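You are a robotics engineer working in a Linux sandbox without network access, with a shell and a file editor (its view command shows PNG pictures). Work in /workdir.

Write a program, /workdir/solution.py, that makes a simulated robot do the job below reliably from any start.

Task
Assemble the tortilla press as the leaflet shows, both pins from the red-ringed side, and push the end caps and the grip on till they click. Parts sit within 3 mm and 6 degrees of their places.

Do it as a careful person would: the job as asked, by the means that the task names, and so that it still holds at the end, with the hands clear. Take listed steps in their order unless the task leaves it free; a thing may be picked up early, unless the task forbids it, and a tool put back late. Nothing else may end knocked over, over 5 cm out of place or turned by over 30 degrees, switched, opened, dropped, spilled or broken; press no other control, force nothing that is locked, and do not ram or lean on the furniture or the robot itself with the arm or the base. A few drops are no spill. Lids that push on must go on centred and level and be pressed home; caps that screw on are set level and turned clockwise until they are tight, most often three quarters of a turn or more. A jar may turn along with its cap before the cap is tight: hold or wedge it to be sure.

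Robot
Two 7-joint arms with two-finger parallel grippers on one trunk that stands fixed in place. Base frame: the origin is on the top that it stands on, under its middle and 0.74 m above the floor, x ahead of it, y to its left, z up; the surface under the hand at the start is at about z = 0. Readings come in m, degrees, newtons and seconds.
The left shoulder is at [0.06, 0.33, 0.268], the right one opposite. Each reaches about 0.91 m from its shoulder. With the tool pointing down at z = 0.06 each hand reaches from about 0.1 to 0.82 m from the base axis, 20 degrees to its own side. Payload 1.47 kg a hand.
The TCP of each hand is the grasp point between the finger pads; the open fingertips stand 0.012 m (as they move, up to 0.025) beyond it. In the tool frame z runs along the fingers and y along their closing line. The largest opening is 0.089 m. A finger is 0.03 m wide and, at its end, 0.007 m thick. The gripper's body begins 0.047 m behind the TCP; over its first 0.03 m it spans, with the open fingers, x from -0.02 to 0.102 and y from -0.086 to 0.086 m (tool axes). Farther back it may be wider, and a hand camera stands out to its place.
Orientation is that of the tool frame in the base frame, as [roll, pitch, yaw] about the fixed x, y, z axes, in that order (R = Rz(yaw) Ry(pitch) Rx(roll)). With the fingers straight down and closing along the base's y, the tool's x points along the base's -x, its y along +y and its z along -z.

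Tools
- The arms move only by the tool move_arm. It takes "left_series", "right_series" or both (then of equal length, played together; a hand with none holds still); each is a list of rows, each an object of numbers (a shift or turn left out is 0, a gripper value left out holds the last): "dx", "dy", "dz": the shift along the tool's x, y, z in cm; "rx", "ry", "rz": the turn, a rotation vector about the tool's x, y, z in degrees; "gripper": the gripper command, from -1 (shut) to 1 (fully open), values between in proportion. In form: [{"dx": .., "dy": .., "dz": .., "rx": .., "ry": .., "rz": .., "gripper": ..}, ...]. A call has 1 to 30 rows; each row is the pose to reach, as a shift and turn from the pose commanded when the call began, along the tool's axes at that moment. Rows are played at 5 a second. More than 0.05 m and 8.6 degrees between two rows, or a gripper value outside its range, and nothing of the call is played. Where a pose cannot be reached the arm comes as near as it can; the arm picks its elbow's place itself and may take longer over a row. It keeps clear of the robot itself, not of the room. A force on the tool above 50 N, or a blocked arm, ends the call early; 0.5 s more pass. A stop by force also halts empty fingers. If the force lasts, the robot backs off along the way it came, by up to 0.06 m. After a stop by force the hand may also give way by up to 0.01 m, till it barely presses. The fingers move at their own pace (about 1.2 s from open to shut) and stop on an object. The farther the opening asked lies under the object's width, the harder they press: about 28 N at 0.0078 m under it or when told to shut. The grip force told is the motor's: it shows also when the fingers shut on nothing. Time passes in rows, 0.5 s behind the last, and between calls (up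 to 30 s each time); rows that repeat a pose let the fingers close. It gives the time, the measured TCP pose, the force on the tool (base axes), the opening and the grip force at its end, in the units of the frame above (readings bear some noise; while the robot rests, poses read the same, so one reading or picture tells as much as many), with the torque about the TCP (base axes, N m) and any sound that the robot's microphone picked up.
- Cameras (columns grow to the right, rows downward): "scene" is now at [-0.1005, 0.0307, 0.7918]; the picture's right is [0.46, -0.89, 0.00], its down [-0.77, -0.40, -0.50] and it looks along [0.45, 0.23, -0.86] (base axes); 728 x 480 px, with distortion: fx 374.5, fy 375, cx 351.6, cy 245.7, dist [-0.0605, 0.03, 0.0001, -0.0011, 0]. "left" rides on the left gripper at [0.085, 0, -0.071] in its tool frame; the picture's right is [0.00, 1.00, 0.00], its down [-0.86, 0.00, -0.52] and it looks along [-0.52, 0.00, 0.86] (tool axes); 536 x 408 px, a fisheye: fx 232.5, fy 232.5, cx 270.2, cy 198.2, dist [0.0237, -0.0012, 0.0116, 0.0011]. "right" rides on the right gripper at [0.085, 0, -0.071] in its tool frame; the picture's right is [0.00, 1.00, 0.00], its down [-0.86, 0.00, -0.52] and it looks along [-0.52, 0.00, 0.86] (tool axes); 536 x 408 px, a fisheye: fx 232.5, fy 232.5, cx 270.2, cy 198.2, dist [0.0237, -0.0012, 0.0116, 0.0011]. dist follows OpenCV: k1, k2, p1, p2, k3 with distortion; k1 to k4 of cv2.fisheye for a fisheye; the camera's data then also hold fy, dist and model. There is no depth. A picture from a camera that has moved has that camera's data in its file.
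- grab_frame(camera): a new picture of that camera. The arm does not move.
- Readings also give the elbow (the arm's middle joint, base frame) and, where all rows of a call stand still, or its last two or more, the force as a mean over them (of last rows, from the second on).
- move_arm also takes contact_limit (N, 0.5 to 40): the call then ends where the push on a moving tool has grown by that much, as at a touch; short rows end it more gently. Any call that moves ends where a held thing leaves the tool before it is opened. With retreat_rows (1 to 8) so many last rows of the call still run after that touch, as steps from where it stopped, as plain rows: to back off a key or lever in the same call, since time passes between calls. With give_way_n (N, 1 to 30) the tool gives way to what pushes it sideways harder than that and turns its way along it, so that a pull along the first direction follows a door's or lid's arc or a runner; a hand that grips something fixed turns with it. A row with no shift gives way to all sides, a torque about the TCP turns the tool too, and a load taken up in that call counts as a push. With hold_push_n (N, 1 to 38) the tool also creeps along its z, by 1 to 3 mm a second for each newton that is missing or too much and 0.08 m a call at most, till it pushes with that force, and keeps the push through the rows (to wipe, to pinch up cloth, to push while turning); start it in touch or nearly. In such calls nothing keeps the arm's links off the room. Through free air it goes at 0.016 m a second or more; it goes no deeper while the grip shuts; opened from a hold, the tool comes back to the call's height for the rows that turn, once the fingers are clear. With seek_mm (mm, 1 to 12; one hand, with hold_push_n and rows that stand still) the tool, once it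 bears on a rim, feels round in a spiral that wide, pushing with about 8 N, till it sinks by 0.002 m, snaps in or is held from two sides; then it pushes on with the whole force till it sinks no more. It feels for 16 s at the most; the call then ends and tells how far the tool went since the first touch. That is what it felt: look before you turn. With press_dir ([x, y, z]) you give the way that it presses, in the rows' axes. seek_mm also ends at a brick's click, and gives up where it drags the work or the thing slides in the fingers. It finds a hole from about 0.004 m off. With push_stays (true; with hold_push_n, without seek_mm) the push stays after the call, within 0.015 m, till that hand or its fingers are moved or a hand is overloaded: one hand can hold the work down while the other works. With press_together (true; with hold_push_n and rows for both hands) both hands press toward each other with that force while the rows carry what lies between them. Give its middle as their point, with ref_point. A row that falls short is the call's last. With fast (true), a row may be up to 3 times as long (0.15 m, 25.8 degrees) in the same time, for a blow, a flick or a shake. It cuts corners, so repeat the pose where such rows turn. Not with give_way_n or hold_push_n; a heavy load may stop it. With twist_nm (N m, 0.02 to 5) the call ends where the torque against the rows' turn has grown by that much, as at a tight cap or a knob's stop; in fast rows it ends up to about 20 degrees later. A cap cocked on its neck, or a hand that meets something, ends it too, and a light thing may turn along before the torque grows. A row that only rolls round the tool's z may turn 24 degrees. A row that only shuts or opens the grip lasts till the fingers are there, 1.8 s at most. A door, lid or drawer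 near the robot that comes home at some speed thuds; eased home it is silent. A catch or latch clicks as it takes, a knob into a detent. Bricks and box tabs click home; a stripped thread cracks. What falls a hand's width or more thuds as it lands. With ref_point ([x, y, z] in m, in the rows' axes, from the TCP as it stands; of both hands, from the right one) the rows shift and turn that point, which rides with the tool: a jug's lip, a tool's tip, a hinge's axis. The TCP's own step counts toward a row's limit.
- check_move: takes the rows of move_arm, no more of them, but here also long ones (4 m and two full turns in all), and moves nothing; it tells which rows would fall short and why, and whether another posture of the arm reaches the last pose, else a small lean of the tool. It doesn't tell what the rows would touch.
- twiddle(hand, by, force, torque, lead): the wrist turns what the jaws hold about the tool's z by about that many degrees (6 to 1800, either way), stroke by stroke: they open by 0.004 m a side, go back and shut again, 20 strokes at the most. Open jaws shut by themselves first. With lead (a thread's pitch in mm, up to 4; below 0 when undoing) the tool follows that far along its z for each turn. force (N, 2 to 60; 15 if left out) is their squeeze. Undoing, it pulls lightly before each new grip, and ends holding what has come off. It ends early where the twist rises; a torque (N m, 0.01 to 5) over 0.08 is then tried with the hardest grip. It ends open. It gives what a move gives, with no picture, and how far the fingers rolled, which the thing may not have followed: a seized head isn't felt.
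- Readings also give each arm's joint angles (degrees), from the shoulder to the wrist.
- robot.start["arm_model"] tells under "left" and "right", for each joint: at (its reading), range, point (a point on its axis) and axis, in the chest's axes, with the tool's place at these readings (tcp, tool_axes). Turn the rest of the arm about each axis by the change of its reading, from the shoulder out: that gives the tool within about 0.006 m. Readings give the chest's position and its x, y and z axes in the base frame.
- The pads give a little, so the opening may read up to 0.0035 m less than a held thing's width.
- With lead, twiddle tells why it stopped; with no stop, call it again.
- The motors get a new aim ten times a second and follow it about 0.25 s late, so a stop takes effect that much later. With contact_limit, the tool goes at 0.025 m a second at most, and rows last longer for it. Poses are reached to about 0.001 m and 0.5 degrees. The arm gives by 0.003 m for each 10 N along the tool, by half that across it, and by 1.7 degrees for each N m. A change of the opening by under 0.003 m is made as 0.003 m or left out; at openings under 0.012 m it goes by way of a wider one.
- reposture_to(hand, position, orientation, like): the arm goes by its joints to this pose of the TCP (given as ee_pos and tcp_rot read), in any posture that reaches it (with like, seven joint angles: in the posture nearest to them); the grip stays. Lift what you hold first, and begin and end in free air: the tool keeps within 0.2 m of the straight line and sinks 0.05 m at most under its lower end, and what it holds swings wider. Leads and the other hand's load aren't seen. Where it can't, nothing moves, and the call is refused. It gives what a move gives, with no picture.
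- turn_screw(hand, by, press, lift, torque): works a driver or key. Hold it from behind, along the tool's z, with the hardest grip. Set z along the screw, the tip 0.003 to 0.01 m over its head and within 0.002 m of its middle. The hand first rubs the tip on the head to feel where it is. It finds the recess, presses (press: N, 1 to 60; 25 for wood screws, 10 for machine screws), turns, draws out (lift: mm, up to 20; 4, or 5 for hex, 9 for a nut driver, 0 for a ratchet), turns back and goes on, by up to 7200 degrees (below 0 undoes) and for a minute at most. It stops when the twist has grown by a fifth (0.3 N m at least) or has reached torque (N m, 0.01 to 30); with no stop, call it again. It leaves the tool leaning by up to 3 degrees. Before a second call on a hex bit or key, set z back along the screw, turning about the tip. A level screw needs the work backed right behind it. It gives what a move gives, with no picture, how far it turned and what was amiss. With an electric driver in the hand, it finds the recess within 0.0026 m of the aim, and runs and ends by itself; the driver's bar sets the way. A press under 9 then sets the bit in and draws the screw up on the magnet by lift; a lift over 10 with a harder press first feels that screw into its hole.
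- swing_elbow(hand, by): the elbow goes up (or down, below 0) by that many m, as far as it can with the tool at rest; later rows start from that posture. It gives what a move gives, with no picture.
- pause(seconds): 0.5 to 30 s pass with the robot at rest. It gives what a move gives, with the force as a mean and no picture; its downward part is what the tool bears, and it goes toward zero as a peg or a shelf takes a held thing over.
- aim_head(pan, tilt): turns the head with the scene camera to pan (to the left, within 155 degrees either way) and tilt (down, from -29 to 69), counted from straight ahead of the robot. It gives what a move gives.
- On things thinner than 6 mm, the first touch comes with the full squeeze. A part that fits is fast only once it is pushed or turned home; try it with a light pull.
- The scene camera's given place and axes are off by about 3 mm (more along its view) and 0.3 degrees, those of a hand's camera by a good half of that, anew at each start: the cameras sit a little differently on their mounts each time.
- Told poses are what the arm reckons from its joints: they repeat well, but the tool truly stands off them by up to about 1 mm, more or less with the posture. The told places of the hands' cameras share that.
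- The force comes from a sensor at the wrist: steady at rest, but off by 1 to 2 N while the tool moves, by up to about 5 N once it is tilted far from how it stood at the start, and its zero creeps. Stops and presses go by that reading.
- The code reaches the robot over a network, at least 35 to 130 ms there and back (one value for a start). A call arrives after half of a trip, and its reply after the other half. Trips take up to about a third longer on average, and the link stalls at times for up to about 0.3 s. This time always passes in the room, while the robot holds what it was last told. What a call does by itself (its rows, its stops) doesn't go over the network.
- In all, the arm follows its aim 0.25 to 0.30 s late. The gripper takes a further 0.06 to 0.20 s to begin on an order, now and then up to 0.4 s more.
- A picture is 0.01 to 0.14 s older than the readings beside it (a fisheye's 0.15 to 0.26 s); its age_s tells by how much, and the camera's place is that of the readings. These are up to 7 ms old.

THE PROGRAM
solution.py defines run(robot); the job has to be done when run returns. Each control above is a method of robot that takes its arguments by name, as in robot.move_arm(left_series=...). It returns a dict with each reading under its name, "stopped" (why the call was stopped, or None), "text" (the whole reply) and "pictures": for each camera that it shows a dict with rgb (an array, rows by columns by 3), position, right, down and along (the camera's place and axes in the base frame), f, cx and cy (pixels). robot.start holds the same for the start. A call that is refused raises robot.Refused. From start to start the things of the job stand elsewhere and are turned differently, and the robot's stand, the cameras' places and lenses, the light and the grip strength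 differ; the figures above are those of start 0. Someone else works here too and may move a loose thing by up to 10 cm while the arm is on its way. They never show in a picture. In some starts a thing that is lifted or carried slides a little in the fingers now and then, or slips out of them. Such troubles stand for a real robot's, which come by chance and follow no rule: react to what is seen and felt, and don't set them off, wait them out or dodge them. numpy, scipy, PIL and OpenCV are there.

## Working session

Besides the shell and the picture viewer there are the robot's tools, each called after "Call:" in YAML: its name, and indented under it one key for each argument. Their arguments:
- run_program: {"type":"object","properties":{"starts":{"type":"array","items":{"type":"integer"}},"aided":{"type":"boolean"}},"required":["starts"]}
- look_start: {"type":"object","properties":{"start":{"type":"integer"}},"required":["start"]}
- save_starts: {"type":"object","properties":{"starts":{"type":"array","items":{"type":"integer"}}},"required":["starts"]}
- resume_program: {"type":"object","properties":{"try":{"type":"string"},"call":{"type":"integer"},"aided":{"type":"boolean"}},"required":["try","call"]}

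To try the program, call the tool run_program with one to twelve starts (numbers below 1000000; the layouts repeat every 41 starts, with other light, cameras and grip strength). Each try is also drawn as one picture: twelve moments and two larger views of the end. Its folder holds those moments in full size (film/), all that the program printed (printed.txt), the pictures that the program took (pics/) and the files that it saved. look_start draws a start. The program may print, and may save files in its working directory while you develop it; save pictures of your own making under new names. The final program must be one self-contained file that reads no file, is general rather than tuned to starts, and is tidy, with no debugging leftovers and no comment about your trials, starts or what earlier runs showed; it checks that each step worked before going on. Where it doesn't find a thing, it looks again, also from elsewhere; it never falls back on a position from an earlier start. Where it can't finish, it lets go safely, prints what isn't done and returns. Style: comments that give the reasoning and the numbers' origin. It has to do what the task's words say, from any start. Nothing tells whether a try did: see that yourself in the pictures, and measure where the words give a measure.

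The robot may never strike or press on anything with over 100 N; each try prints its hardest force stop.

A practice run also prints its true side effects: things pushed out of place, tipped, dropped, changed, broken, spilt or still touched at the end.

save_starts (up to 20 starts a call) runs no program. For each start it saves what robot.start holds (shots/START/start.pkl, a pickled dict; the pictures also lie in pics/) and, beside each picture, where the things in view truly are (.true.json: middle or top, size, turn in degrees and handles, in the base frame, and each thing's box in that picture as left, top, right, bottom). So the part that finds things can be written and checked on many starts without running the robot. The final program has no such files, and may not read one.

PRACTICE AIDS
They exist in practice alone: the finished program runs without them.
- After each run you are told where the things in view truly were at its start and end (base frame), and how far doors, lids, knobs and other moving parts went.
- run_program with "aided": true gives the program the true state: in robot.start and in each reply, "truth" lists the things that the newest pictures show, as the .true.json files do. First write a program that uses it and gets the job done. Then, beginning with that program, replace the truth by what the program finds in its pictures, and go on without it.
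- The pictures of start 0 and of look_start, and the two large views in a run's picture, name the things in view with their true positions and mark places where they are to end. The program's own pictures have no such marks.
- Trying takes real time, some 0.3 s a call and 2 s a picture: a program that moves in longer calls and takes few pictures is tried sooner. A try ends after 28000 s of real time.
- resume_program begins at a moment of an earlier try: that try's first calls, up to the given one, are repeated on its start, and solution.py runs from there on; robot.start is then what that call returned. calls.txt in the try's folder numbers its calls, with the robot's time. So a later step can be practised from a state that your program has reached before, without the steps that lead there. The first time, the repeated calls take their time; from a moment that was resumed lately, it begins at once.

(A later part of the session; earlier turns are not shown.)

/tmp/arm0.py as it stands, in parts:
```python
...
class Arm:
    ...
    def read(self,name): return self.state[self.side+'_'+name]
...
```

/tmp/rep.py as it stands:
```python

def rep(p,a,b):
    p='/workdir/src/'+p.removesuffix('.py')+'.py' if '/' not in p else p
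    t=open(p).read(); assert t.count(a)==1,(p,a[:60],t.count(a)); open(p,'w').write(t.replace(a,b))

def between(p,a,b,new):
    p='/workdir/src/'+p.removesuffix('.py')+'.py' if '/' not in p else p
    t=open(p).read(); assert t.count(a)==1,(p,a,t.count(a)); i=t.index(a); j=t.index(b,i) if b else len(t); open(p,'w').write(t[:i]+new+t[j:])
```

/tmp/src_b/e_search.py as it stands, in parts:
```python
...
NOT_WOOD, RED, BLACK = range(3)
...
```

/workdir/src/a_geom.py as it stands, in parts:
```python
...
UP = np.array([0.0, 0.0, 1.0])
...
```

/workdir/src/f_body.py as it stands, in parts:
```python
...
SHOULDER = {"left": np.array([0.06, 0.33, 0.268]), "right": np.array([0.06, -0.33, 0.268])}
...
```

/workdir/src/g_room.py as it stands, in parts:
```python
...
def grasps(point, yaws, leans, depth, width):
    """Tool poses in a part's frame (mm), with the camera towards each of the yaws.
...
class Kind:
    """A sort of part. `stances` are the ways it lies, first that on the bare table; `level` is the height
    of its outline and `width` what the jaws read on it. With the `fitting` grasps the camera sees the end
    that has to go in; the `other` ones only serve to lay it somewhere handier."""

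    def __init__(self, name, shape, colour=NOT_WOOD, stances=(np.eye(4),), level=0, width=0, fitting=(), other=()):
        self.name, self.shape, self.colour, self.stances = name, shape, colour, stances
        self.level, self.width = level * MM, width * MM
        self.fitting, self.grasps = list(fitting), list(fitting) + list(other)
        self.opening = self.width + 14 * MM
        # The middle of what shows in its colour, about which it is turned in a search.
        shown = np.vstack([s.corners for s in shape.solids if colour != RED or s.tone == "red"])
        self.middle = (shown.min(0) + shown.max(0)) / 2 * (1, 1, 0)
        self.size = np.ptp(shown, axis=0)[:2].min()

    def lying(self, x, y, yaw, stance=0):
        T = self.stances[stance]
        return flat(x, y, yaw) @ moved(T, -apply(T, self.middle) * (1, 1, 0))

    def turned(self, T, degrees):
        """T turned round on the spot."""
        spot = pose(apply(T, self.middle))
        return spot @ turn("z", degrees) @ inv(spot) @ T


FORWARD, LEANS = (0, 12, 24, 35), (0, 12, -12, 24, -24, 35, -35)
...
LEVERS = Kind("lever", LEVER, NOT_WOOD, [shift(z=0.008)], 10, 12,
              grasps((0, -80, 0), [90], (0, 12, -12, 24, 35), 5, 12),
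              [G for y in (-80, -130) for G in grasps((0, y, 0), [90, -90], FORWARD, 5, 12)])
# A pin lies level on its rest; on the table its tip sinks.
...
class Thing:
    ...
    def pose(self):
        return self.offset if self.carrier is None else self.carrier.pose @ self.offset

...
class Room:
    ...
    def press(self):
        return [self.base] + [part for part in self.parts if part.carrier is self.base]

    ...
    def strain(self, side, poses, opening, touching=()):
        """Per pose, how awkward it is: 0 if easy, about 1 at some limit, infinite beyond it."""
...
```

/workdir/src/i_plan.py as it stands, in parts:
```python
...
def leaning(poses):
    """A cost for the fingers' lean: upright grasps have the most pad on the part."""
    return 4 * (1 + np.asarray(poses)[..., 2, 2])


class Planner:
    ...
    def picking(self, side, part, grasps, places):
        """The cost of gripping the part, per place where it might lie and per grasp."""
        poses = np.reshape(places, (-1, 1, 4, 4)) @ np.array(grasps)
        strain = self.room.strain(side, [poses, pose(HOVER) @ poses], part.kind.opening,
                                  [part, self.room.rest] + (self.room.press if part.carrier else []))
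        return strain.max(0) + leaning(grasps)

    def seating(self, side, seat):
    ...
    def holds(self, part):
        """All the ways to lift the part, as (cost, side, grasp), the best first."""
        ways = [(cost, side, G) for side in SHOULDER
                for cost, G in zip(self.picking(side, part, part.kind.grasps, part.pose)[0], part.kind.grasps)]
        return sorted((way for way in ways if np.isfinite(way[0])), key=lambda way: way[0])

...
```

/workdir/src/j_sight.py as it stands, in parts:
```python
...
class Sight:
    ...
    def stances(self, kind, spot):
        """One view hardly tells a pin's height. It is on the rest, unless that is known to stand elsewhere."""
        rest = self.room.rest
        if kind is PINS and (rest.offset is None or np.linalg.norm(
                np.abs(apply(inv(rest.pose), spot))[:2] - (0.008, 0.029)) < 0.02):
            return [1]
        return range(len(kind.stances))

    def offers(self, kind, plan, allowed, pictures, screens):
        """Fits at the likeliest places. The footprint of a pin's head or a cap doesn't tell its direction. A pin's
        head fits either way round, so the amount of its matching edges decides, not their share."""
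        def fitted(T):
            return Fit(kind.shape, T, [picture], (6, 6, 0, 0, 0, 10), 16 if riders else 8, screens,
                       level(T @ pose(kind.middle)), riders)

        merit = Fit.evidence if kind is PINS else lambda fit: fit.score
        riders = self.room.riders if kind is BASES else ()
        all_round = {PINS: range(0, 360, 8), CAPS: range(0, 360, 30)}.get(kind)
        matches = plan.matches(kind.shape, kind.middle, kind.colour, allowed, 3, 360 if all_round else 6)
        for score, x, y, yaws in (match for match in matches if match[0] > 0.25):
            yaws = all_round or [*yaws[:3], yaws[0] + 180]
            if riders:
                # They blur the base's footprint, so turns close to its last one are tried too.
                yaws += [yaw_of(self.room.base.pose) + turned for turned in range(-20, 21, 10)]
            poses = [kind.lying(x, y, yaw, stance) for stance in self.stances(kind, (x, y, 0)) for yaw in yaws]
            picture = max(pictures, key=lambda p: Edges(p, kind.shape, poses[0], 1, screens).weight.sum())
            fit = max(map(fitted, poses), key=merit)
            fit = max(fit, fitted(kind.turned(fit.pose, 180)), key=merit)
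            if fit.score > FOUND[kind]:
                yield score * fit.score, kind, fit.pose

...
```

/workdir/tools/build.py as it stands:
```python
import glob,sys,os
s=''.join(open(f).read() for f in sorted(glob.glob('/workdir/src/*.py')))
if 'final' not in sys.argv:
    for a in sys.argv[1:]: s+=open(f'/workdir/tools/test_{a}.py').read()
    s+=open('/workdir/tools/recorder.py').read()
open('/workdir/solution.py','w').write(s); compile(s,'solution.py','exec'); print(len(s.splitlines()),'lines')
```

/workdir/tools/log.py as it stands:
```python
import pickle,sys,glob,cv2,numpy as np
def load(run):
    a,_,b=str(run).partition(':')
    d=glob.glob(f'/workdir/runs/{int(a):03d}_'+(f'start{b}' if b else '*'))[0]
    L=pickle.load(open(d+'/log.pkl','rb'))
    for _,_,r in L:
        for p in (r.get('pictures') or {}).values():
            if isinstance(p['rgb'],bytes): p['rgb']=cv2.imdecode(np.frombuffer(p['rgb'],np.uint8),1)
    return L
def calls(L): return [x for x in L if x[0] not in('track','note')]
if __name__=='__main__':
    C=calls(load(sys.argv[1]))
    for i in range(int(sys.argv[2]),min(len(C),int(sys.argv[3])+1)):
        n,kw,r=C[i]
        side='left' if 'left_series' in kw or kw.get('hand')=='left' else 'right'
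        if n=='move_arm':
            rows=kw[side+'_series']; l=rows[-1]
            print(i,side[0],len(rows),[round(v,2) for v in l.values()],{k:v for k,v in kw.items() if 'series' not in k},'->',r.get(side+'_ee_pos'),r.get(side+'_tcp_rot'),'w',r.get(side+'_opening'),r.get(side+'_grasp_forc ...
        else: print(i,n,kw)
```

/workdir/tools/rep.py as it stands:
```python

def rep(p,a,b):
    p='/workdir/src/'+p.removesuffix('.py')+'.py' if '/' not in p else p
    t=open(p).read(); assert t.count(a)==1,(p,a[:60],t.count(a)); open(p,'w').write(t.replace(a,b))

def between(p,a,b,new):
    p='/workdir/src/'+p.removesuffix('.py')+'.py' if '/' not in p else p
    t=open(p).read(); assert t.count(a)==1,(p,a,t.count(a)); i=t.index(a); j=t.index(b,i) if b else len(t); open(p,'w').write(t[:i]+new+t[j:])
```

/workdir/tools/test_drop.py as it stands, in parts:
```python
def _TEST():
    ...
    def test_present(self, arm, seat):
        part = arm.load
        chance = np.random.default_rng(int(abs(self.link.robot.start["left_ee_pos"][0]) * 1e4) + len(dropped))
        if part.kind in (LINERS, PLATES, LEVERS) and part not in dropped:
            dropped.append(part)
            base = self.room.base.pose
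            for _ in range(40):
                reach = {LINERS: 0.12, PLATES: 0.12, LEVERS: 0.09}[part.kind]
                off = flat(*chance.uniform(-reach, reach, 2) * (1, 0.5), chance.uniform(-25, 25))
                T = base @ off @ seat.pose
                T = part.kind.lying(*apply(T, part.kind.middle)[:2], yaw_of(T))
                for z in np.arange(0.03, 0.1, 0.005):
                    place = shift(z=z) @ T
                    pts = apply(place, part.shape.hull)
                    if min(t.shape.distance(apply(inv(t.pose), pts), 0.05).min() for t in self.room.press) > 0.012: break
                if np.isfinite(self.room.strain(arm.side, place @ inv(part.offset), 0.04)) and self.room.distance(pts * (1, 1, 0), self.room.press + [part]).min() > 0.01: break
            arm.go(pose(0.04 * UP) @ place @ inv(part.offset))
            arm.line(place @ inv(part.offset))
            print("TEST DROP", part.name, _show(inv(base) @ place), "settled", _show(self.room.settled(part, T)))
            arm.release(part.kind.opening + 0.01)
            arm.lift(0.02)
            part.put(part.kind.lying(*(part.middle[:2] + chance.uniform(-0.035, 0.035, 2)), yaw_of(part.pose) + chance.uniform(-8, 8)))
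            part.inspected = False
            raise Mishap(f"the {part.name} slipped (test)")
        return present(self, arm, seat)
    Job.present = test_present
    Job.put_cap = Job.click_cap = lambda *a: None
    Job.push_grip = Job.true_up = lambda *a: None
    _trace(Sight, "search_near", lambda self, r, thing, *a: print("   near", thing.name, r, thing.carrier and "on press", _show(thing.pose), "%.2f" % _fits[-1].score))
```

```bash
cd /workdir && export OMP_NUM_THREADS=1 OPENBLAS_NUM_THREADS=1 && cat > /tmp/e.py <<'EOF'
exec(open('/workdir/tools/rep.py').read())
rep('j_sight','''            poses = [kind.lying(x, y, yaw, stance) for stance in self.stances(kind, (x, y, 0)) for yaw in yaws]
''','''            poses = [kind.lying(x, y, yaw, stance) for stance in self.stances(kind, (x, y, 0)) for yaw in yaws]
            poses += [self.room.base.pose] if riders else []
''')
rep('j_sight','''                # They blur the base's footprint, so turns close to its last one are tried too.''','''                # They blur the base's footprint, so its last pose and turns close to it are tried too.''')
rep('i_plan','''                                  [part, self.room.rest] + (self.room.press if part.carrier else []))
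        return strain.max(0) + leaning(grasps)
''','''                                  [part, self.room.rest] + (self.room.press if part.carrier else [])).max(0)
        if part.carrier is self.room.base and part.kind is LEVERS:
            # Fallen onto the press, the lever may lie so close to the rib or an ear that no finger fits between.
            strain += self.room.strain(side, pose(0.006 * UP) @ poses, part.kind.opening, [part])
        return strain + leaning(grasps)
''')
rep('g_room','''              [G for y in (-80, -130) for G in grasps((0, y, 0), [90, -90], FORWARD, 5, 12)])''',
'''              [G for y in (-80, -130) for G in grasps((0, y, 0), [90, -90], FORWARD, 5, 12)],
              [G for y in (-105, -55, -155, -30) for G in grasps((0, y, 0), [90, -90], (0, 12), 5, 12)])''')
rep('g_room','''    that has to go in; the `other` ones only serve to lay it somewhere handier."""

    def __init__(self, name, shape, colour=NOT_WOOD, stances=(np.eye(4),), level=0, width=0, fitting=(), other=()):
''','''    that has to go in; the `other` ones only serve to lay it somewhere handier, and the `spare` ones
    to take it off the press."""

    def __init__(self, name, shape, colour=NOT_WOOD, stances=(np.eye(4),), level=0, width=0,
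                 fitting=(), other=(), spare=()):
''')
rep('g_room','''        self.fitting, self.grasps = list(fitting), list(fitting) + list(other)
''','''        self.fitting, self.grasps, self.spare = list(fitting), [*fitting, *other], list(spare)
''')
rep('i_plan','''        ways = [(cost, side, G) for side in SHOULDER
                for cost, G in zip(self.picking(side, part, part.kind.grasps, part.pose)[0], part.kind.grasps)]
''','''        grasps = part.kind.grasps + (part.kind.spare if part.carrier else [])
        ways = [(cost, side, G) for side in SHOULDER
                for cost, G in zip(self.picking(side, part, grasps, part.pose)[0], grasps)]
''')
EOF
python3 /tmp/e.py
sed -e 's/if part.kind in (LINERS, PLATES, LEVERS) and part not in dropped/if part.kind is LEVERS and part not in dropped/' -e 's/    Job.put_cap = Job.click_cap = lambda \*a: None/    Job.put_cap = Job.click_cap = Job.insert_pin = lambda *a: None/' tools/test_drop.py > tools/test_lever.py; cat tools/recorder.py | head -70
```

```text
# ---- development only ----
import pickle as _pickle, time as _time, traceback as _tb
_TRACE, _MISHAPS, _print = [], [], print
def print(*a, **k):
    line = " ".join(map(str, a)); _TRACE.append(line)
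    if line.startswith("Mishap") and _JOB: _LOG.append(("note", {"n": _REC["n"], "text": line, "state": _state()}, {}))
    if line.startswith("Mishap"): _MISHAPS.append(line[8:].replace("the ", ""))
    if line.startswith("END"): _print("; ".join(f"{m} x{_MISHAPS.count(m)}" for m in dict.fromkeys(_MISHAPS))[:300])
    if line.startswith(("END", "Not done", "CRASH", "The ")): _print(line[:50 if line[0] == "N" else 150])
_LOG, _REC = [], {"truth": None, "n": 0, "t": 0}


_JOB = []
def _state():
    job = _JOB[0]; room = job.room
    return {"things": [(t.name, None if t.offset is None else t.pose, t.carrier and getattr(t.carrier, "side", "base"), t.inspected) for t in [room.leaflet, room.rest, room.base] + room.parts],
            "table": room.table and (room.table.frame, room.table.half), "arms": {s: (a.pose, a.gripping) for s, a in job.arms.items()}, "mounts": dict(job.sight.mounts)}
_job_init = Job.__init__
def _job(self, robot):
    _job_init(self, robot); _JOB[:] = [self]
Job.__init__ = _job


class _Recorder:
    def __init__(self, robot):
        self._robot, self.start, self.Refused = robot, robot.start, robot.Refused
        _LOG.append(("start", {}, robot.start))

    def __getattr__(self, name):
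        def call(**kw):
            try:
                reply = getattr(self._robot, name)(**kw)
            except self.Refused as e:
                _LOG.append((name, kw, {"refused": str(e)})); print("   REFUSED", name, e)
                raise
            _LOG.append((name, kw, reply)); _REC["n"] += 1
            _REC["t"] = reply.get("time_s", _REC["t"])
            odd = {k: str(v)[:150] for k, v in reply.items() if v and ("reach" in k or "short" in k or k in ("stopped", "heard"))}
            if name == "move_arm":
                side = "left" if "left_series" in kw else "right"
                if odd or "contact_limit" in kw:
                    print(f"   #{_REC['n']} t={_REC['t']} {side[0]} lim={kw.get('contact_limit')} F={reply[side+'_wrist_force']} w={reply[side+'_opening']}", " ".join("TOUCH" if "as was asked" in v else "LEFT" if "left the tool" in v else f"{k}={v}" for k, v in odd.items()))
            elif name == "swing_elbow": print("   swing", kw, reply[kw["hand"] + "_joint angles"])
            return reply
        return call


def _show(T):
    return "(%.1f %.1f %.1f | %.1f %.1f %.1f)" % (*(T[:3, 3] * 1000), *Rotation.from_matrix(T[:3, :3]).as_euler("xyz", True))


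def _trace(cls, name, after=None):
    inner = getattr(cls, name)
    def outer(self, *a, **k):
        label = " ".join(x.name if isinstance(x, Thing) else x.side if isinstance(x, Arm) else "" for x in a).strip()
        if after is None: print(f"#{_REC['n']} t={_REC['t']} {name} {label}")
        r = inner(self, *a, **k)
        if after is not None: after(self, r, *a)
        return r
    setattr(cls, name, outer)


_fits = []
_fit_init = Fit.__init__
def _fit(self, *a, **k):
    _fit_init(self, *a, **k); _fits.append(self); del _fits[4:-1]
Fit.__init__ = _fit
_track = Sight.track
```

```bash
cd /workdir && python3 tools/build.py lever
```

```text
2367 lines
```

Call:
run_program:
  starts: [1,22,29,8,82,84,87,83]
  aided: true

```text
start 1: the program ran to its end; ended at 256 s after 153 calls; force stops 0; side effects: none; picture: runs/030_start1/film.png
truly, at the start (base frame, m): tortilla press base middle [0.396, -0.132, 0.036], turned -43.0 degrees; press liner middle [0.529, -0.263, 0.011], turned -135.0 degrees; pressing plate middle [0.168, -0.044, 0.013], turned -42.0 degrees; press lever middle [0.146, 0.127, 0.008], turned -50.0 degrees; press pin middle [0.631, -0.353, 0.02], turned 30.0 degrees; press pin middle [0.683, -0.323, 0.02], turned -150.0 degrees; lever grip middle [0.053, 0.19, 0.011], turned -27.0 degrees; end cap middle [0.414, -0.424, 0.01], turned -79.0 degrees; end cap middle [0.614, -0.477, 0.01], turned -32.0 degrees; leaflet middle [0.573, 0.087, 0.133], turned -42.0 degrees; pin rest middle [0.654, -0.332, 0.011], turned -60.0 degrees
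truly, at the end (base frame, m): tortilla press base middle [0.396, -0.132, 0.036], turned -43.0 degrees; press liner middle [0.407, -0.143, 0.035], turned -44.0 degrees; pressing plate middle [0.383, -0.146, 0.041], turned -43.0 degrees; press lever middle [0.398, -0.131, 0.062], turned -43.0 degrees; press pin middle [0.631, -0.353, 0.02], turned 30.0 degrees; press pin middle [0.683, -0.323, 0.02], turned -150.0 degrees; lever grip middle [0.053, 0.19, 0.011], turned -27.0 degrees; end cap middle [0.414, -0.424, 0.01], turned -79.0 degrees; end cap middle [0.614, -0.477, 0.01], turned -32.0 degrees; leaflet middle [0.573, 0.087, 0.133], turned -42.0 degrees; pin rest middle [0.654, -0.332, 0.011], turned -60.0 degrees
lever slipped (test) x1
END calls=153 t=255.8 cpu=54

start 22: the program ran to its end; ended at 290 s after 164 calls; force stops 0; side effects: none; picture: runs/030_start22/film.png
truly, at the start (base frame, m): tortilla press base middle [0.44, -0.161, 0.036], turned -90.0 degrees; press liner middle [0.426, -0.364, 0.011], turned -177.0 degrees; pressing plate middle [0.431, 0.05, 0.013], turned -99.0 degrees; press lever middle [0.317, 0.195, 0.008], turned -90.0 degrees; press pin middle [0.408, -0.541, 0.02], turned 22.0 degrees; press pin middle [0.463, -0.519, 0.02], turned -158.0 degrees; lever grip middle [0.318, 0.274, 0.011], turned -77.0 degrees; end cap middle [0.295, -0.383, 0.01], turned -113.0 degrees; end cap middle [0.278, -0.453, 0.01], turned -114.0 degrees; pin rest middle [0.433, -0.524, 0.011], turned -68.0 degrees; leaflet middle [0.684, -0.15, 0.133], turned -90.0 degrees
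truly, at the end (base frame, m): tortilla press base middle [0.44, -0.161, 0.036], turned -90.0 degrees; press liner middle [0.441, -0.177, 0.035], turned -90.0 degrees; pressing plate middle [0.421, -0.162, 0.041], turned -89.0 degrees; press lever middle [0.441, -0.162, 0.062], turned -89.0 degrees; press pin middle [0.408, -0.541, 0.02], turned 22.0 degrees; press pin middle [0.463, -0.519, 0.02], turned -158.0 degrees; lever grip middle [0.318, 0.274, 0.011], turned -77.0 degrees; end cap middle [0.295, -0.383, 0.01], turned -113.0 degrees; end cap middle [0.278, -0.453, 0.01], turned -114.0 degrees; leaflet middle [0.684, -0.15, 0.133], turned -90.0 degrees; pin rest middle [0.433, -0.524, 0.011], turned -68.0 degrees
truly, parts that move: stove front left knob turns from 180 (shut) to 0 (open) degrees: 180 at the start, 180 to 180 on the way, 180 at the end
fingers didn't close on plate x1; plate slipped out of fingers x1; lever slipped (test) x1
END calls=164 t=289.7 cpu=66

start 29: the program ran to its end; ended at 365 s after 202 calls; force stops 0; side effects: none; picture: runs/030_start29/film.png
truly, at the start (base frame, m): tortilla press base middle [0.392, -0.156, 0.036], turned -92.0 degrees; press liner middle [0.328, -0.353, 0.011], turned -176.0 degrees; pressing plate middle [0.434, 0.059, 0.013], turned -80.0 degrees; press lever middle [0.435, 0.196, 0.008], turned -83.0 degrees; press pin middle [0.529, -0.523, 0.02], turned 13.0 degrees; press pin middle [0.587, -0.51, 0.02], turned -167.0 degrees; lever grip middle [0.289, 0.265, 0.011], turned -99.0 degrees; end cap middle [0.267, -0.491, 0.01], turned -64.0 degrees; end cap middle [0.319, -0.528, 0.01], turned -72.0 degrees; leaflet middle [0.671, -0.223, 0.133], turned -89.0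 degrees; pin rest middle [0.556, -0.51, 0.011], turned -77.0 degrees
truly, at the end (base frame, m): tortilla press base middle [0.392, -0.156, 0.036], turned -92.0 degrees; press liner middle [0.392, -0.172, 0.035], turned -93.0 degrees; pressing plate middle [0.373, -0.156, 0.041], turned -92.0 degrees; press lever middle [0.394, -0.156, 0.062], turned -92.0 degrees; lever grip middle [0.289, 0.265, 0.011], turned -99.0 degrees; end cap middle [0.267, -0.491, 0.01], turned -64.0 degrees; end cap middle [0.319, -0.528, 0.01], turned -72.0 degrees; leaflet middle [0.671, -0.223, 0.133], turned -89.0 degrees; pin rest middle [0.556, -0.51, 0.011], turned -77.0 degrees
truly, parts that move: stove front left knob turns from 180 (shut) to 0 (open) degrees: 180 at the start, 180 to 180 on the way, 180 at the end
lever slipped (test) x1; fingers didn't close on lever x3
END calls=202 t=364.9 cpu=93

start 8: the program ran to its end; ended at 369 s after 193 calls; force stops 0; side effects: none; picture: runs/030_start8/film.png
truly, at the start (base frame, m): tortilla press base middle [0.404, -0.164, 0.036], turned -94.0 degrees; press liner middle [0.325, -0.366, 0.011], turned 177.0 degrees; pressing plate middle [0.431, 0.057, 0.013], turned -79.0 degrees; press lever middle [0.306, 0.213, 0.008], turned -97.0 degrees; press pin middle [0.465, -0.552, 0.02], turned 8.0 degrees; press pin middle [0.523, -0.544, 0.02], turned -172.0 degrees; lever grip middle [0.398, 0.275, 0.011], turned -67.0 degrees; end cap middle [0.185, -0.436, 0.01], turned -72.0 degrees; end cap middle [0.38, -0.568, 0.01], turned -110.0 degrees; pin rest middle [0.493, -0.541, 0.011], turned -82.0 degrees; leaflet middle [0.67, -0.129, 0.133], turned -88.0 degrees
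truly, at the end (base frame, m): tortilla press base middle [0.404, -0.164, 0.036], turned -94.0 degrees; press liner middle [0.403, -0.18, 0.035], turned -94.0 degrees; pressing plate middle [0.385, -0.163, 0.041], turned -95.0 degrees; press lever middle [0.406, -0.165, 0.062], turned -94.0 degrees; press pin middle [0.465, -0.552, 0.02], turned 8.0 degrees; press pin middle [0.523, -0.544, 0.02], turned -172.0 degrees; lever grip middle [0.398, 0.275, 0.011], turned -67.0 degrees; end cap middle [0.185, -0.436, 0.01], turned -72.0 degrees; end cap middle [0.38, -0.568, 0.01], turned -110.0 degrees; leaflet middle [0.67, -0.129, 0.133], turned -88.0 degrees; pin rest middle [0.493, -0.541, 0.011], turned -82.0 degrees
lever slipped (test) x1; fingers didn't close on lever x3; left hand met something on its way x1
END calls=193 t=369.4 cpu=117

start 82: the program ran to its end; ended at 233 s after 138 calls; force stops 0; side effects: none; picture: runs/030_start82/film.png
truly, at the start (base frame, m): tortilla press base middle [0.356, 0.252, 0.036], turned -88.0 degrees; press liner middle [0.331, 0.042, 0.011], turned -176.0 degrees; pressing plate middle [0.391, 0.467, 0.013], turned -179.0 degrees; press lever middle [0.352, 0.607, 0.008], turned -90.0 degrees; press pin middle [0.525, -0.005, 0.02], turned -11.0 degrees; press pin middle [0.583, -0.016, 0.02], turned 169.0 degrees; lever grip middle [0.416, 0.666, 0.011], turned -70.0 degrees; end cap middle [0.393, -0.125, 0.01], turned -118.0 degrees; end cap middle [0.185, -0.05, 0.01], turned -69.0 degrees; pin rest middle [0.555, -0.004, 0.011], turned -101.0 degrees; leaflet middle [0.645, 0.292, 0.133], turned -92.0 degrees
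truly, at the end (base frame, m): tortilla press base middle [0.356, 0.252, 0.036], turned -88.0 degrees; press liner middle [0.356, 0.237, 0.035], turned -89.0 degrees; pressing plate middle [0.335, 0.251, 0.041], turned -88.0 degrees; press lever middle [0.358, 0.252, 0.062], turned -88.0 degrees; press pin middle [0.525, -0.005, 0.02], turned -11.0 degrees; press pin middle [0.583, -0.016, 0.02], turned 169.0 degrees; lever grip middle [0.416, 0.666, 0.011], turned -70.0 degrees; end cap middle [0.393, -0.125, 0.01], turned -118.0 degrees; end cap middle [0.185, -0.05, 0.01], turned -69.0 degrees; leaflet middle [0.645, 0.292, 0.133], turned -92.0 degrees; pin rest middle [0.555, -0.004, 0.011], turned -101.0 degrees
truly, parts that move: stove front left knob turns from 180 (shut) to 0 (open) degrees: 180 at the start, 180 to 180 on the way, 180 at the end
lever slipped (test) x1
END calls=138 t=232.6 cpu=52

start 84: the program ran to its end; ended at 331 s after 189 calls; force stops 0; side effects: none; picture: runs/030_start84/film.png
truly, at the start (base frame, m): tortilla press base middle [0.376, -0.168, 0.036], turned -89.0 degrees; press liner middle [0.369, -0.363, 0.011], turned 177.0 degrees; pressing plate middle [0.434, 0.072, 0.013], turned -98.0 degrees; press lever middle [0.506, 0.208, 0.008], turned -92.0 degrees; press pin middle [0.425, -0.505, 0.02], turned -34.0 degrees; press pin middle [0.473, -0.538, 0.02], turned 146.0 degrees; lever grip middle [0.322, 0.216, 0.011], turned -75.0 degrees; end cap middle [0.205, -0.358, 0.01], turned -59.0 degrees; end cap middle [0.221, -0.502, 0.01], turned -80.0 degrees; pin rest middle [0.453, -0.516, 0.011], turned -124.0 degrees; leaflet middle [0.664, -0.151, 0.133], turned -91.0 degrees
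truly, at the end (base frame, m): tortilla press base middle [0.401, -0.115, 0.036], turned -85.0 degrees; press liner middle [0.402, -0.131, 0.035], turned -85.0 degrees; pressing plate middle [0.38, -0.117, 0.041], turned -85.0 degrees; press lever middle [0.402, -0.115, 0.062], turned -85.0 degrees; press pin middle [0.425, -0.505, 0.02], turned -34.0 degrees; press pin middle [0.473, -0.538, 0.02], turned 146.0 degrees; lever grip middle [0.322, 0.216, 0.011], turned -75.0 degrees; end cap middle [0.205, -0.358, 0.01], turned -59.0 degrees; end cap middle [0.221, -0.502, 0.01], turned -80.0 degrees; pin rest middle [0.453, -0.516, 0.011], turned -124.0 degrees; leaflet middle [0.664, -0.151, 0.133], turned -91.0 degrees
truly, parts that move: stove front left knob turns from 180 (shut) to 0 (open) degrees: 180 at the start, 180 to 180 on the way, 180 at the end
base wasn't where it had been x1; lever slipped (test) x1
END calls=189 t=330.5 cpu=68

start 87: the program ran to its end; ended at 271 s after 149 calls; force stops 0; side effects: none; picture: runs/030_start87/film.png
truly, at the start (base frame, m): tortilla press base middle [0.385, -0.253, 0.036], turned -91.0 degrees; press liner middle [0.406, -0.452, 0.011], turned -180.0 degrees; pressing plate middle [0.357, -0.057, 0.013], turned 90.0 degrees; press lever middle [0.336, 0.068, 0.008], turned -86.0 degrees; press pin middle [0.381, -0.653, 0.02], turned -22.0 degrees; press pin middle [0.435, -0.674, 0.02], turned 159.0 degrees; lever grip middle [0.498, 0.175, 0.011], turned -126.0 degrees; end cap middle [0.192, -0.489, 0.01], turned -80.0 degrees; end cap middle [0.242, -0.606, 0.01], turned -90.0 degrees; stove front left knob middle [0.186, -0.985, 0.117], turned to 180.0 degrees (shut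 180.0, open 0.0); leaflet middle [0.639, -0.151, 0.133], turned -90.0 degrees; pin rest middle [0.41, -0.658, 0.011], turned -111.0 degrees
truly, at the end (base frame, m): tortilla press base middle [0.385, -0.253, 0.036], turned -91.0 degrees; press liner middle [0.385, -0.269, 0.035], turned -91.0 degrees; pressing plate middle [0.365, -0.254, 0.041], turned -91.0 degrees; press lever middle [0.386, -0.253, 0.062], turned -91.0 degrees; press pin middle [0.381, -0.653, 0.02], turned -22.0 degrees; lever grip middle [0.498, 0.175, 0.011], turned -126.0 degrees; end cap middle [0.192, -0.489, 0.01], turned -80.0 degrees; end cap middle [0.242, -0.606, 0.01], turned -90.0 degrees; leaflet middle [0.639, -0.151, 0.133], turned -90.0 degrees; pin rest middle [0.41, -0.658, 0.011], turned -111.0 degrees
truly, parts that move: stove front left knob turns from 180 (shut) to 0 (open) degrees: 180 at the start, 180 to 180 on the way, 180 at the end
lever slipped (test) x1
END calls=149 t=271.2 cpu=53

start 83: the program ran to its end; ended at 286 s after 159 calls; force stops 0; side effects: none; picture: runs/030_start83/film.png
truly, at the start (base frame, m): tortilla press base middle [0.396, -0.132, 0.036], turned -43.0 degrees; press liner middle [0.529, -0.263, 0.011], turned -135.0 degrees; pressing plate middle [0.168, -0.044, 0.013], turned -42.0 degrees; press lever middle [0.146, 0.127, 0.008], turned -50.0 degrees; press pin middle [0.631, -0.353, 0.02], turned 30.0 degrees; press pin middle [0.683, -0.323, 0.02], turned -150.0 degrees; lever grip middle [0.053, 0.19, 0.011], turned -27.0 degrees; end cap middle [0.414, -0.424, 0.01], turned -79.0 degrees; end cap middle [0.614, -0.477, 0.01], turned -32.0 degrees; leaflet middle [0.573, 0.087, 0.133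], turned -42.0 degrees; pin rest middle [0.654, -0.332, 0.011], turned -60.0 degrees
truly, at the end (base frame, m): tortilla press base middle [0.396, -0.132, 0.036], turned -43.0 degrees; press liner middle [0.408, -0.142, 0.035], turned -43.0 degrees; pressing plate middle [0.383, -0.147, 0.041], turned -43.0 degrees; press lever middle [0.398, -0.131, 0.062], turned -43.0 degrees; press pin middle [0.631, -0.353, 0.02], turned 30.0 degrees; press pin middle [0.683, -0.323, 0.02], turned -150.0 degrees; lever grip middle [0.053, 0.19, 0.011], turned -27.0 degrees; end cap middle [0.414, -0.424, 0.01], turned -79.0 degrees; end cap middle [0.614, -0.477, 0.01], turned -32.0 degrees; leaflet middle [0.573, 0.087, 0.133], turned -42.0 degrees; pin rest middle [0.654, -0.332, 0.011], turned -60.0 degrees
truly, parts that move: stove front left knob turns from 180 (shut) to 0 (open) degrees: 180 at the start, 180 to 180 on the way, 180 at the end
lever slipped (test) x1
END calls=159 t=285.5 cpu=51
```

```bash
cd /workdir && for s in 8 29; do echo "== $s"; awk '/TEST DROP lever/{f=1} f' runs/030_start$s/trace.txt | cut -c1-170 | grep -v -E "^   track base|lim=[0-9]+ F=.* w=[0-9.]+ $" | head -48; done; echo; grep -B8 -A6 "didn't close on the plate" runs/030_start22/trace.txt | cut -c1-170
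```

```text
== 8
TEST DROP lever (24.4 114.9 92.3 | 0.0 0.0 -13.7) settled (513.7 -195.9 85.4 | 14.0 0.0 -108.1)
Mishap: the lever slipped (test)
#105 t=166.8 recover 
#106 t=168.1 inspect lever
   #108 search lever MISSING
   #108 track base True 0.77/0.78/0.77 n=229 d=(0.2 0.8 -0.1 | 0.0 0.0 0.0)
   near lever True on press (521.3 -173.9 81.4 | 12.6 -0.4 -112.0) 0.84
   #110 search lever MISSING
   #110 track base True 0.84/0.84/0.84 n=227 d=(-0.4 0.6 -0.1 | 0.0 0.0 0.1)
   near lever True on press (520.6 -173.9 72.6 | 10.2 0.1 -112.0) 0.72
#110 t=182.2 pick lever left lean 12 at (520.6 -173.9 72.6 | 10.2 0.1 -112.0)
   #112 track lever True 0.72/0.73/0.73 n=133 d=(-0.6 0.6 -0.1 | -0.0 0.1 0.4)
Mishap: the fingers didn't close on the lever
#115 t=201.5 recover 
#117 t=203.9 inspect lever
   #119 search lever MISSING
   #119 track base True 0.83/0.83/0.83 n=195 d=(0.9 0.1 0.0 | 0.0 0.0 0.0)
   near lever True on press (520.2 -173.6 79.6 | 12.1 -0.5 -111.6) 0.56
#119 t=205.3 pick lever left lean 0 at (520.2 -173.6 79.6 | 12.1 -0.5 -111.6)
   #121 track lever True 0.72/0.72/0.72 n=146 d=(-0.8 0.8 -0.2 | 0.0 0.0 0.2)
Mishap: the fingers didn't close on the lever
#124 t=223.0 recover 
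#126 t=225.5 inspect lever
   #128 search lever MISSING
   #128 track base True 0.83/0.82/0.82 n=227 d=(-0.9 -0.0 -0.1 | 0.0 0.0 -0.0)
   near lever True on press (521.0 -174.6 80.8 | 12.8 3.8 -110.4) 0.38
#128 t=227.3 pick lever left lean 0 at (521.0 -174.6 80.8 | 12.8 3.8 -110.4)
   #130 track lever True 0.44/0.43/0.43 n=187 d=(1.2 -0.4 0.2 | 0.0 -0.0 -0.0)
Mishap: the fingers didn't close on the lever
#133 t=243.5 recover 
#135 t=245.8 inspect lever
   #137 search lever MISSING
   #137 track base True 0.85/0.84/0.85 n=225 d=(-0.3 0.6 -0.1 | 0.0 0.0 0.1)
   near lever True on press (523.5 -174.1 81.3 | 12.9 4.3 -110.2) 0.60
#137 t=247.6 pick lever right lean 12 at (523.5 -174.1 81.3 | 12.9 4.3 -110.2)
   #142 track lever True 0.36/0.44/0.44 n=171 d=(2.4 1.5 -0.1 | 0.0 -0.1 -0.4)
#147 t=272.8 roll_over right
Mishap: the left hand met something on its way
#149 t=277.5 recover 
#149 t=277.5 review 
#149 t=277.5 recover 
#149 t=277.5 inspect base
   #150 t=279.6 r lim=None F=[-0.1, -0.1, -0.2] w=0.0 LEFT heard=thud
   #153 search base(403.8 -164.0 0.3 | 0.0 0.0 -94.6)
   near base True None (403.8 -164.0 0.3 | 0.0 0.0 -94.6) 0.50
   #153 track base True 0.75/0.75/0.75/0.81/0.34 n=235 d=(-0.1 -0.1 0.1 | 0.0 0.0 0.0)
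#153 t=283.7 inspect lever
   #157 search lever(505.9 -177.0 8.0 | 0.0 0.0 -170.3)
== 29
TEST DROP lever (62.9 117.4 67.5 | 0.0 0.0 12.7) settled (508.1 -223.4 39.5 | 0.0 0.0 -79.7)
Mishap: the lever slipped (test)
#100 t=159.2 recover 
#102 t=161.5 inspect lever
   #104 search lever MISSING
   #104 track base True 0.78/0.78/0.78 n=241 d=(-0.8 1.2 -0.0 | 0.0 0.0 -0.0)
   near lever True on press (468.1 -263.5 43.1 | 1.5 2.0 -111.1) 0.51
   #106 search lever(563.5 -307.0 8.0 | 0.0 0.0 -110.9)
   #106 track base True 0.71/0.71/0.71 n=261 d=(0.1 -0.7 -0.1 | 0.0 0.0 -0.1)
   near lever True on press (532.8 -295.5 10.3 | -12.9 1.3 -114.4) 0.76
   #109 search lever(372.9 -235.1 8.0 | 0.0 0.0 69.4)
   #109 track base True 0.86/0.85/0.86 n=208 d=(0.2 0.3 0.1 | 0.0 0.0 0.1)
   near lever True on press (530.7 -294.9 9.6 | -12.4 -0.2 -114.1) 0.72
#109 t=189.8 pick lever right lean 0 at (530.7 -294.9 9.6 | -12.4 -0.2 -114.1)
   #114 track lever True 0.54/0.45/0.44 n=163 d=(-1.2 1.1 0.2 | 0.0 -0.1 0.4)
Mishap: the fingers didn't close on the lever
#117 t=215.1 recover 
#119 t=217.8 inspect lever
   #121 search lever MISSING
   #121 track base True 0.89/0.89/0.89 n=230 d=(1.4 -1.7 -0.1 | 0.0 0.0 0.1)
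   near lever True on press (536.0 -300.0 10.2 | -12.7 0.9 -114.5) 0.62
#121 t=219.2 pick lever right lean 0 at (536.0 -300.0 10.2 | -12.7 0.9 -114.5)
   #123 track lever True 0.49/0.53/0.53 n=182 d=(-0.7 2.7 0.6 | 0.0 0.1 -0.2)
Mishap: the fingers didn't close on the lever
#126 t=236.8 recover 
#128 t=239.6 inspect lever
   #130 search lever MISSING
   #130 track base True 0.87/0.87/0.87 n=237 d=(-0.2 0.4 -0.0 | 0.0 0.0 0.1)
   near lever True on press (529.7 -298.4 12.4 | -11.4 -2.4 -114.1) 0.68
#130 t=241.5 pick lever right lean 0 at (529.7 -298.4 12.4 | -11.4 -2.4 -114.1)
   #132 track lever True 0.51/0.53/0.53 n=162 d=(0.4 1.2 0.2 | -0.0 0.1 -0.7)
Mishap: the fingers didn't close on the lever
#135 t=256.7 recover 
#137 t=259.5 inspect lever
   #139 search lever MISSING
   #139 track base True 0.90/0.90/0.90 n=229 d=(-0.1 -0.1 -0.1 | 0.0 0.0 0.0)
   near lever True on press (533.1 -302.4 11.4 | -12.5 0.6 -115.8) 0.52
#139 t=261.3 pick lever right lean 0 at (533.1 -302.4 11.4 | -12.5 0.6 -115.8)
   #141 track lever True 0.44/0.46/0.46 n=175 d=(0.2 4.1 0.1 | 0.0 0.1 -0.3)
   #143 track lever True 0.52/0.52/0.52 n=181 d=(0.3 0.0 0.0 | -0.0 -0.0 0.1)
#148 t=281.5 roll_over right
#157 t=297.6 lay left
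   #162 track lever held True 0.87/0.87/0.87 n=118 d=(0.4 -0.0 0.5 | 0.1 0.0 -0.2)
   #163 t=308.6 l lim=4 F=[0.1, 0.2, 0.8] w=0.0121 TOUCH
   lowered to 0.8
#165 t=311.2 inspect lever
   #170 search lever(446.6 -304.7 8.0 | 0.0 0.0 -89.6)
   near lever True None (446.6 -304.7 8.0 | 0.0 0.0 -89.6) 0.56

   #38 t=69.3 r lim=4 F=[-0.2, -0.2, 0.4] w=0.0261 TOUCH
   lowered to -0.3
   #41 track base True 0.90/0.90/0.90 n=360 d=(0.1 0.4 0.1 | 0.0 0.0 0.1)
   #41 track liner True 0.86/0.86/0.86 n=184 d=(-1.0 0.9 0.0 | 0.0 0.0 -0.3)
   seated liner True (-1.0 0.9 0.0 | 0.0 0.0 -0.3)
#41 t=72.0 pick plate left lean 0 at (451.2 47.1 0.0 | 0.0 0.0 -99.0)
   #45 track plate True 0.92/0.92/0.92 n=350 d=(0.3 0.1 0.0 | 0.0 0.0 0.2)
   #46 t=81.6 l lim=6 F=[0.1, 0.2, -0.4] w=0.03 
Mishap: the fingers didn't close on the plate
#48 t=83.9 recover 
#51 t=88.5 inspect plate
   #53 search plate(495.3 113.2 0.0 | 0.0 0.0 -103.2)
   near plate True None (495.3 113.2 0.0 | 0.0 0.0 -103.2) 0.09
   #55 search plate(495.4 112.9 0.0 | 0.0 0.0 -103.3)
   near plate True None (495.4 112.9 0.0 | 0.0 0.0 -103.3) 0.07
```

```bash
cd /workdir && export OMP_NUM_THREADS=1 OPENBLAS_NUM_THREADS=1 && python3 tools/log.py 30:8 113 153 | grep -v grab | cut -c1-200; python3 tools/log.py 30:29 115 150 | grep -E "\-1.0\]" | cut -c1-200
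```

```text
113 l 12 [0.17, -0.02, 4.95, -0.17, -0.02, -0.14] {'contact_limit': 6} -> [0.4696, -0.1535, 0.0859] [-179.7, 1.8, -21.8] w 0.026 0.0 F [-0.2, -0.2, 0.0] 199.3   
114 l 1 [0.0, 0.0, 0.0, 0.0, 0.0, 0.0, -1.0] {} -> [0.4688, -0.1546, 0.0862] [-179.8, 1.8, -22.0] w 0.0196 27.8 F [-1.5, -2.3, 0.5] 200.7   
115 l 1 [0.0, 0.0, 0.0, 0.0, 0.0, 0.0] {} -> [0.4688, -0.1546, 0.0862] [-179.8, 1.8, -22.1] w 0.0196 26.7 F [-1.3, -2.3, 0.4] 201.5   
116 l 1 [0.0, 0.0, 0.0, 0.0, 0.0, 0.0, -0.21] {} -> [0.4698, -0.1535, 0.0861] [-179.8, 1.8, -21.5] w 0.0348 0.1 F [0.1, -0.1, -0.3] 202.7   
117 l 3 [-0.11, -0.0, -3.44, 0.0, 0.0, 0.0] {} -> [0.4694, -0.1529, 0.1205] [-179.8, 1.8, -21.5] w 0.0348 0.0 F [-0.1, -0.3, -0.3] 203.9   
118 l 3 [-4.55, -0.03, -3.48, 0.05, 1.77, 8.37, 1.0] {} -> [0.4283, -0.1365, 0.1572] [179.9, -0.1, -30.0] w 0.0889 0.0 F [-0.2, 0.2, -0.2] 205.3   
120 l 3 [4.02, -0.52, 1.95, 0.48, 11.96, -8.38, -0.42] {} -> [0.4656, -0.1518, 0.1366] [179.7, -11.9, -21.8] w 0.0255 0.1 F [-0.7, -0.1, 0.3] 217.2   
122 l 12 [-0.93, -0.07, 4.8, -0.16, 0.11, -0.45] {'contact_limit': 6} -> [0.4666, -0.1522, 0.0886] [179.3, -11.7, -21.2] w 0.0255 0.0 F [-0.4, -0.1, 0.4] 220.7   
123 l 1 [0.0, 0.0, 0.0, 0.0, 0.0, 0.0, -1.0] {} -> [0.4658, -0.1529, 0.089] [179.1, -11.8, -21.3] w 0.018 27.2 F [-1.9, -1.5, 1.3] 222.2   
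124 l 1 [0.0, 0.0, 0.0, 0.0, 0.0, 0.0] {} -> [0.4659, -0.1528, 0.089] [179.1, -11.8, -21.3] w 0.018 27.3 F [-2.5, -2.2, 1.7] 223.0   
125 l 1 [0.0, 0.0, 0.0, 0.0, 0.0, 0.0, -0.21] {} -> [0.4667, -0.1521, 0.088] [179.2, -11.8, -21.4] w 0.0348 0.0 F [-0.7, -0.4, 0.2] 224.2   
126 l 3 [0.68, 0.03, -3.17, 0.0, 0.0, 0.0] {} -> [0.4667, -0.1524, 0.1204] [179.1, -11.8, -21.3] w 0.0348 0.1 F [-0.6, -0.4, -0.1] 225.5   
127 l 5 [-3.2, 0.04, -4.39, 2.77, -11.84, -21.27, 1.0] {} -> [0.4287, -0.138, 0.1578] [179.8, 0.1, 0.0] w 0.0889 0.0 F [-0.1, -0.3, -0.2] 227.3   
129 l 5 [3.7, 1.7, 1.96, 1.7, 13.24, 20.77, -0.42] {} -> [0.4661, -0.1547, 0.1375] [-176.1, -12.4, -21.1] w 0.026 0.1 F [-0.8, -0.4, 0.5] 238.0   
131 l 12 [-1.15, 0.46, 4.77, -0.02, 0.26, 0.1] {'contact_limit': 6} -> [0.4646, -0.155, 0.0884] [-176.1, -12.3, -21.2] w 0.026 0.1 F [-0.5, 0.0, 0.4] 241.5   
132 l 1 [0.0, 0.0, 0.0, 0.0, 0.0, 0.0, -1.0] {} -> [0.464, -0.1552, 0.0887] [-176.4, -12.8, -21.2] w 0.0172 26.6 F [-2.0, -0.5, 1.2] 242.7   
133 l 1 [0.0, 0.0, 0.0, 0.0, 0.0, 0.0] {} -> [0.4641, -0.1552, 0.0887] [-176.4, -12.8, -21.2] w 0.0172 26.7 F [-2.4, -0.4, 1.4] 243.5   
134 l 1 [0.0, 0.0, 0.0, 0.0, 0.0, 0.0, -0.21] {} -> [0.465, -0.1557, 0.0883] [-176.0, -12.7, -21.3] w 0.0352 0.0 F [-0.5, -0.1, 0.2] 244.7   
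135 l 3 [0.7, -0.21, -3.11, 0.0, 0.0, 0.0] {} -> [0.465, -0.1553, 0.1203] [-176.0, -12.8, -21.3] w 0.0352 0.1 F [-0.8, 0.0, 0.1] 245.8   
136 l 5 [-3.11, -0.46, -4.39, -1.45, -13.29, -20.71, 1.0] {} -> [0.4285, -0.1397, 0.1563] [-179.8, -0.1, 0.0] w 0.0889 0.1 F [0.0, -0.1, 0.1] 247.6   
138 l 5 [-6.62, -13.83, -0.21, -0.1, -0.14, -11.71] {} -> [0.3619, -0.0005, 0.1583] [179.9, -0.3, 11.6] w 0.0889 0.1 F [-0.1, 0.0, -0.2] 257.8   
139 l 4 [-3.19, -8.51, -0.14, -0.07, -0.07, -7.03] {} -> [0.3139, 0.0759, 0.1604] [180.0, 0.3, 18.8] w 0.0889 0.1 F [0.2, 0.0, -0.1] 259.1   
140 r 8 [-24.88, 1.71, -1.26, 2.57, -0.71, -56.97, -0.42] {} -> [0.4859, -0.3521, 0.1323] [-177.6, -0.3, -62.8] w 0.026 0.1 F [0.0, -0.4, -0.1] 261.5   
141 r 7 [-18.33, -7.59, -0.78, 2.32, -2.13, -42.67, -0.42] {} -> [0.4698, -0.154, 0.1421] [-175.8, -1.1, -20.0] w 0.026 0.2 F [0.1, -0.3, -0.2] 263.4   
143 r 13 [0.19, 0.65, 5.02, 0.11, -0.25, 0.74] {'contact_limit': 6} -> [0.4715, -0.1583, 0.0915] [-175.6, -0.6, -21.1] w 0.026 0.2 F [0.1, -0.3, 0.0] 267.1   
144 r 1 [0.0, 0.0, 0.0, 0.0, 0.0, 0.0, -1.0] {} -> [0.4712, -0.1585, 0.0933] [-175.6, -0.6, -21.4] w 0.0167 27.5 F [-2.2, -1.1, 3.8] 268.4   
145 r 1 [0.0, 0.0, 0.0, 0.0, 0.0, 0.0] {} -> [0.4712, -0.1585, 0.0933] [-175.6, -0.6, -21.3] w 0.0167 26.6 F [-2.3, -1.1, 3.7] 269.2   
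146 r 8 [0.04, -0.18, -2.39, 0.0, 0.0, 0.0] {'contact_limit': 8} -> [0.4716, -0.1583, 0.116] [-175.6, -0.7, -21.1] w 0.0167 26.5 F [-0.1, -0.4, -1.4] 271.4   
147 r 4 [0.07, -0.34, -4.49, 0.0, 0.0, 0.0] {} -> [0.4721, -0.1591, 0.1608] [-175.6, -0.7, -21.1] w 0.0167 26.8 F [0.1, -0.4, -1.3] 272.8   
148 r 8 [-4.33, -8.9, -1.9, 42.04, -1.85, 18.59] {} -> [0.4619, -0.0615, 0.1856] [-134.1, 8.7, -36.6] w 0.0167 27.3 F [-0.1, -0.2, -1.6] 275.1   
149 l 6 [6.68, 5.49, -3.13, -23.78, -7.44, 34.22, -0.28] {} -> [0.3865, 0.0485, 0.184] [155.5, 1.4, -17.2] w 0.0317 0.0 F [-16.7, 9.9, -3.3] 277.5   
150 r 6 [1.79, 5.1, -3.57, -27.93, -16.17, -32.94] {} -> [0.4386, -0.1204, 0.1719] [-158.9, 3.9, -0.5] w 0.0 22.3 F [-0.1, -0.1, -0.2] 279.6 stopped in row 6 (right hand): the held thing left the tool
151 r 7 [5.22, 1.94, -0.44, -13.09, -11.07, -47.55, 1.0] {} -> [0.4903, -0.1407, 0.1654] [-170.2, 1.8, 48.2] w 0.0889 0.0 F [0.2, -0.2, -0.2] 281.7   
152 r 7 [1.18, 4.84, -0.3, -9.96, -1.83, -41.82, 1.0] {} -> [0.5339, -0.1637, 0.1598] [179.8, 0.0, 89.9] w 0.0889 0.0 F [0.1, -0.4, 0.0] 283.7   
116 r 1 [0.0, 0.0, 0.0, 0.0, 0.0, 0.0, -1.0] {} -> [0.4875, -0.2741, 0.0415] [179.8, 12.4, -23.8] w 0.017 27.6 F [0.4, -0.4, 0.9] 214.3   
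125 r 1 [0.0, 0.0, 0.0, 0.0, 0.0, 0.0, -1.0] {} -> [0.4712, -0.2697, 0.0472] [-178.9, 12.6, -24.3] w 0.0177 28.3 F [0.1, -0.8, 0.5] 236.0   
134 r 1 [0.0, 0.0, 0.0, 0.0, 0.0, 0.0, -1.0] {} -> [0.4865, -0.2769, 0.0435] [178.0, 11.2, -25.0] w 0.017 28.2 F [1.2, 0.7, 1.4] 255.9   
145 r 1 [0.0, 0.0, 0.0, 0.0, 0.0, 0.0, -1.0] {} -> [0.4699, -0.2725, 0.0473] [-179.3, 12.3, -26.2] w 0.0167 28.2 F [0.4, 0.0, 0.5] 277.2   
```

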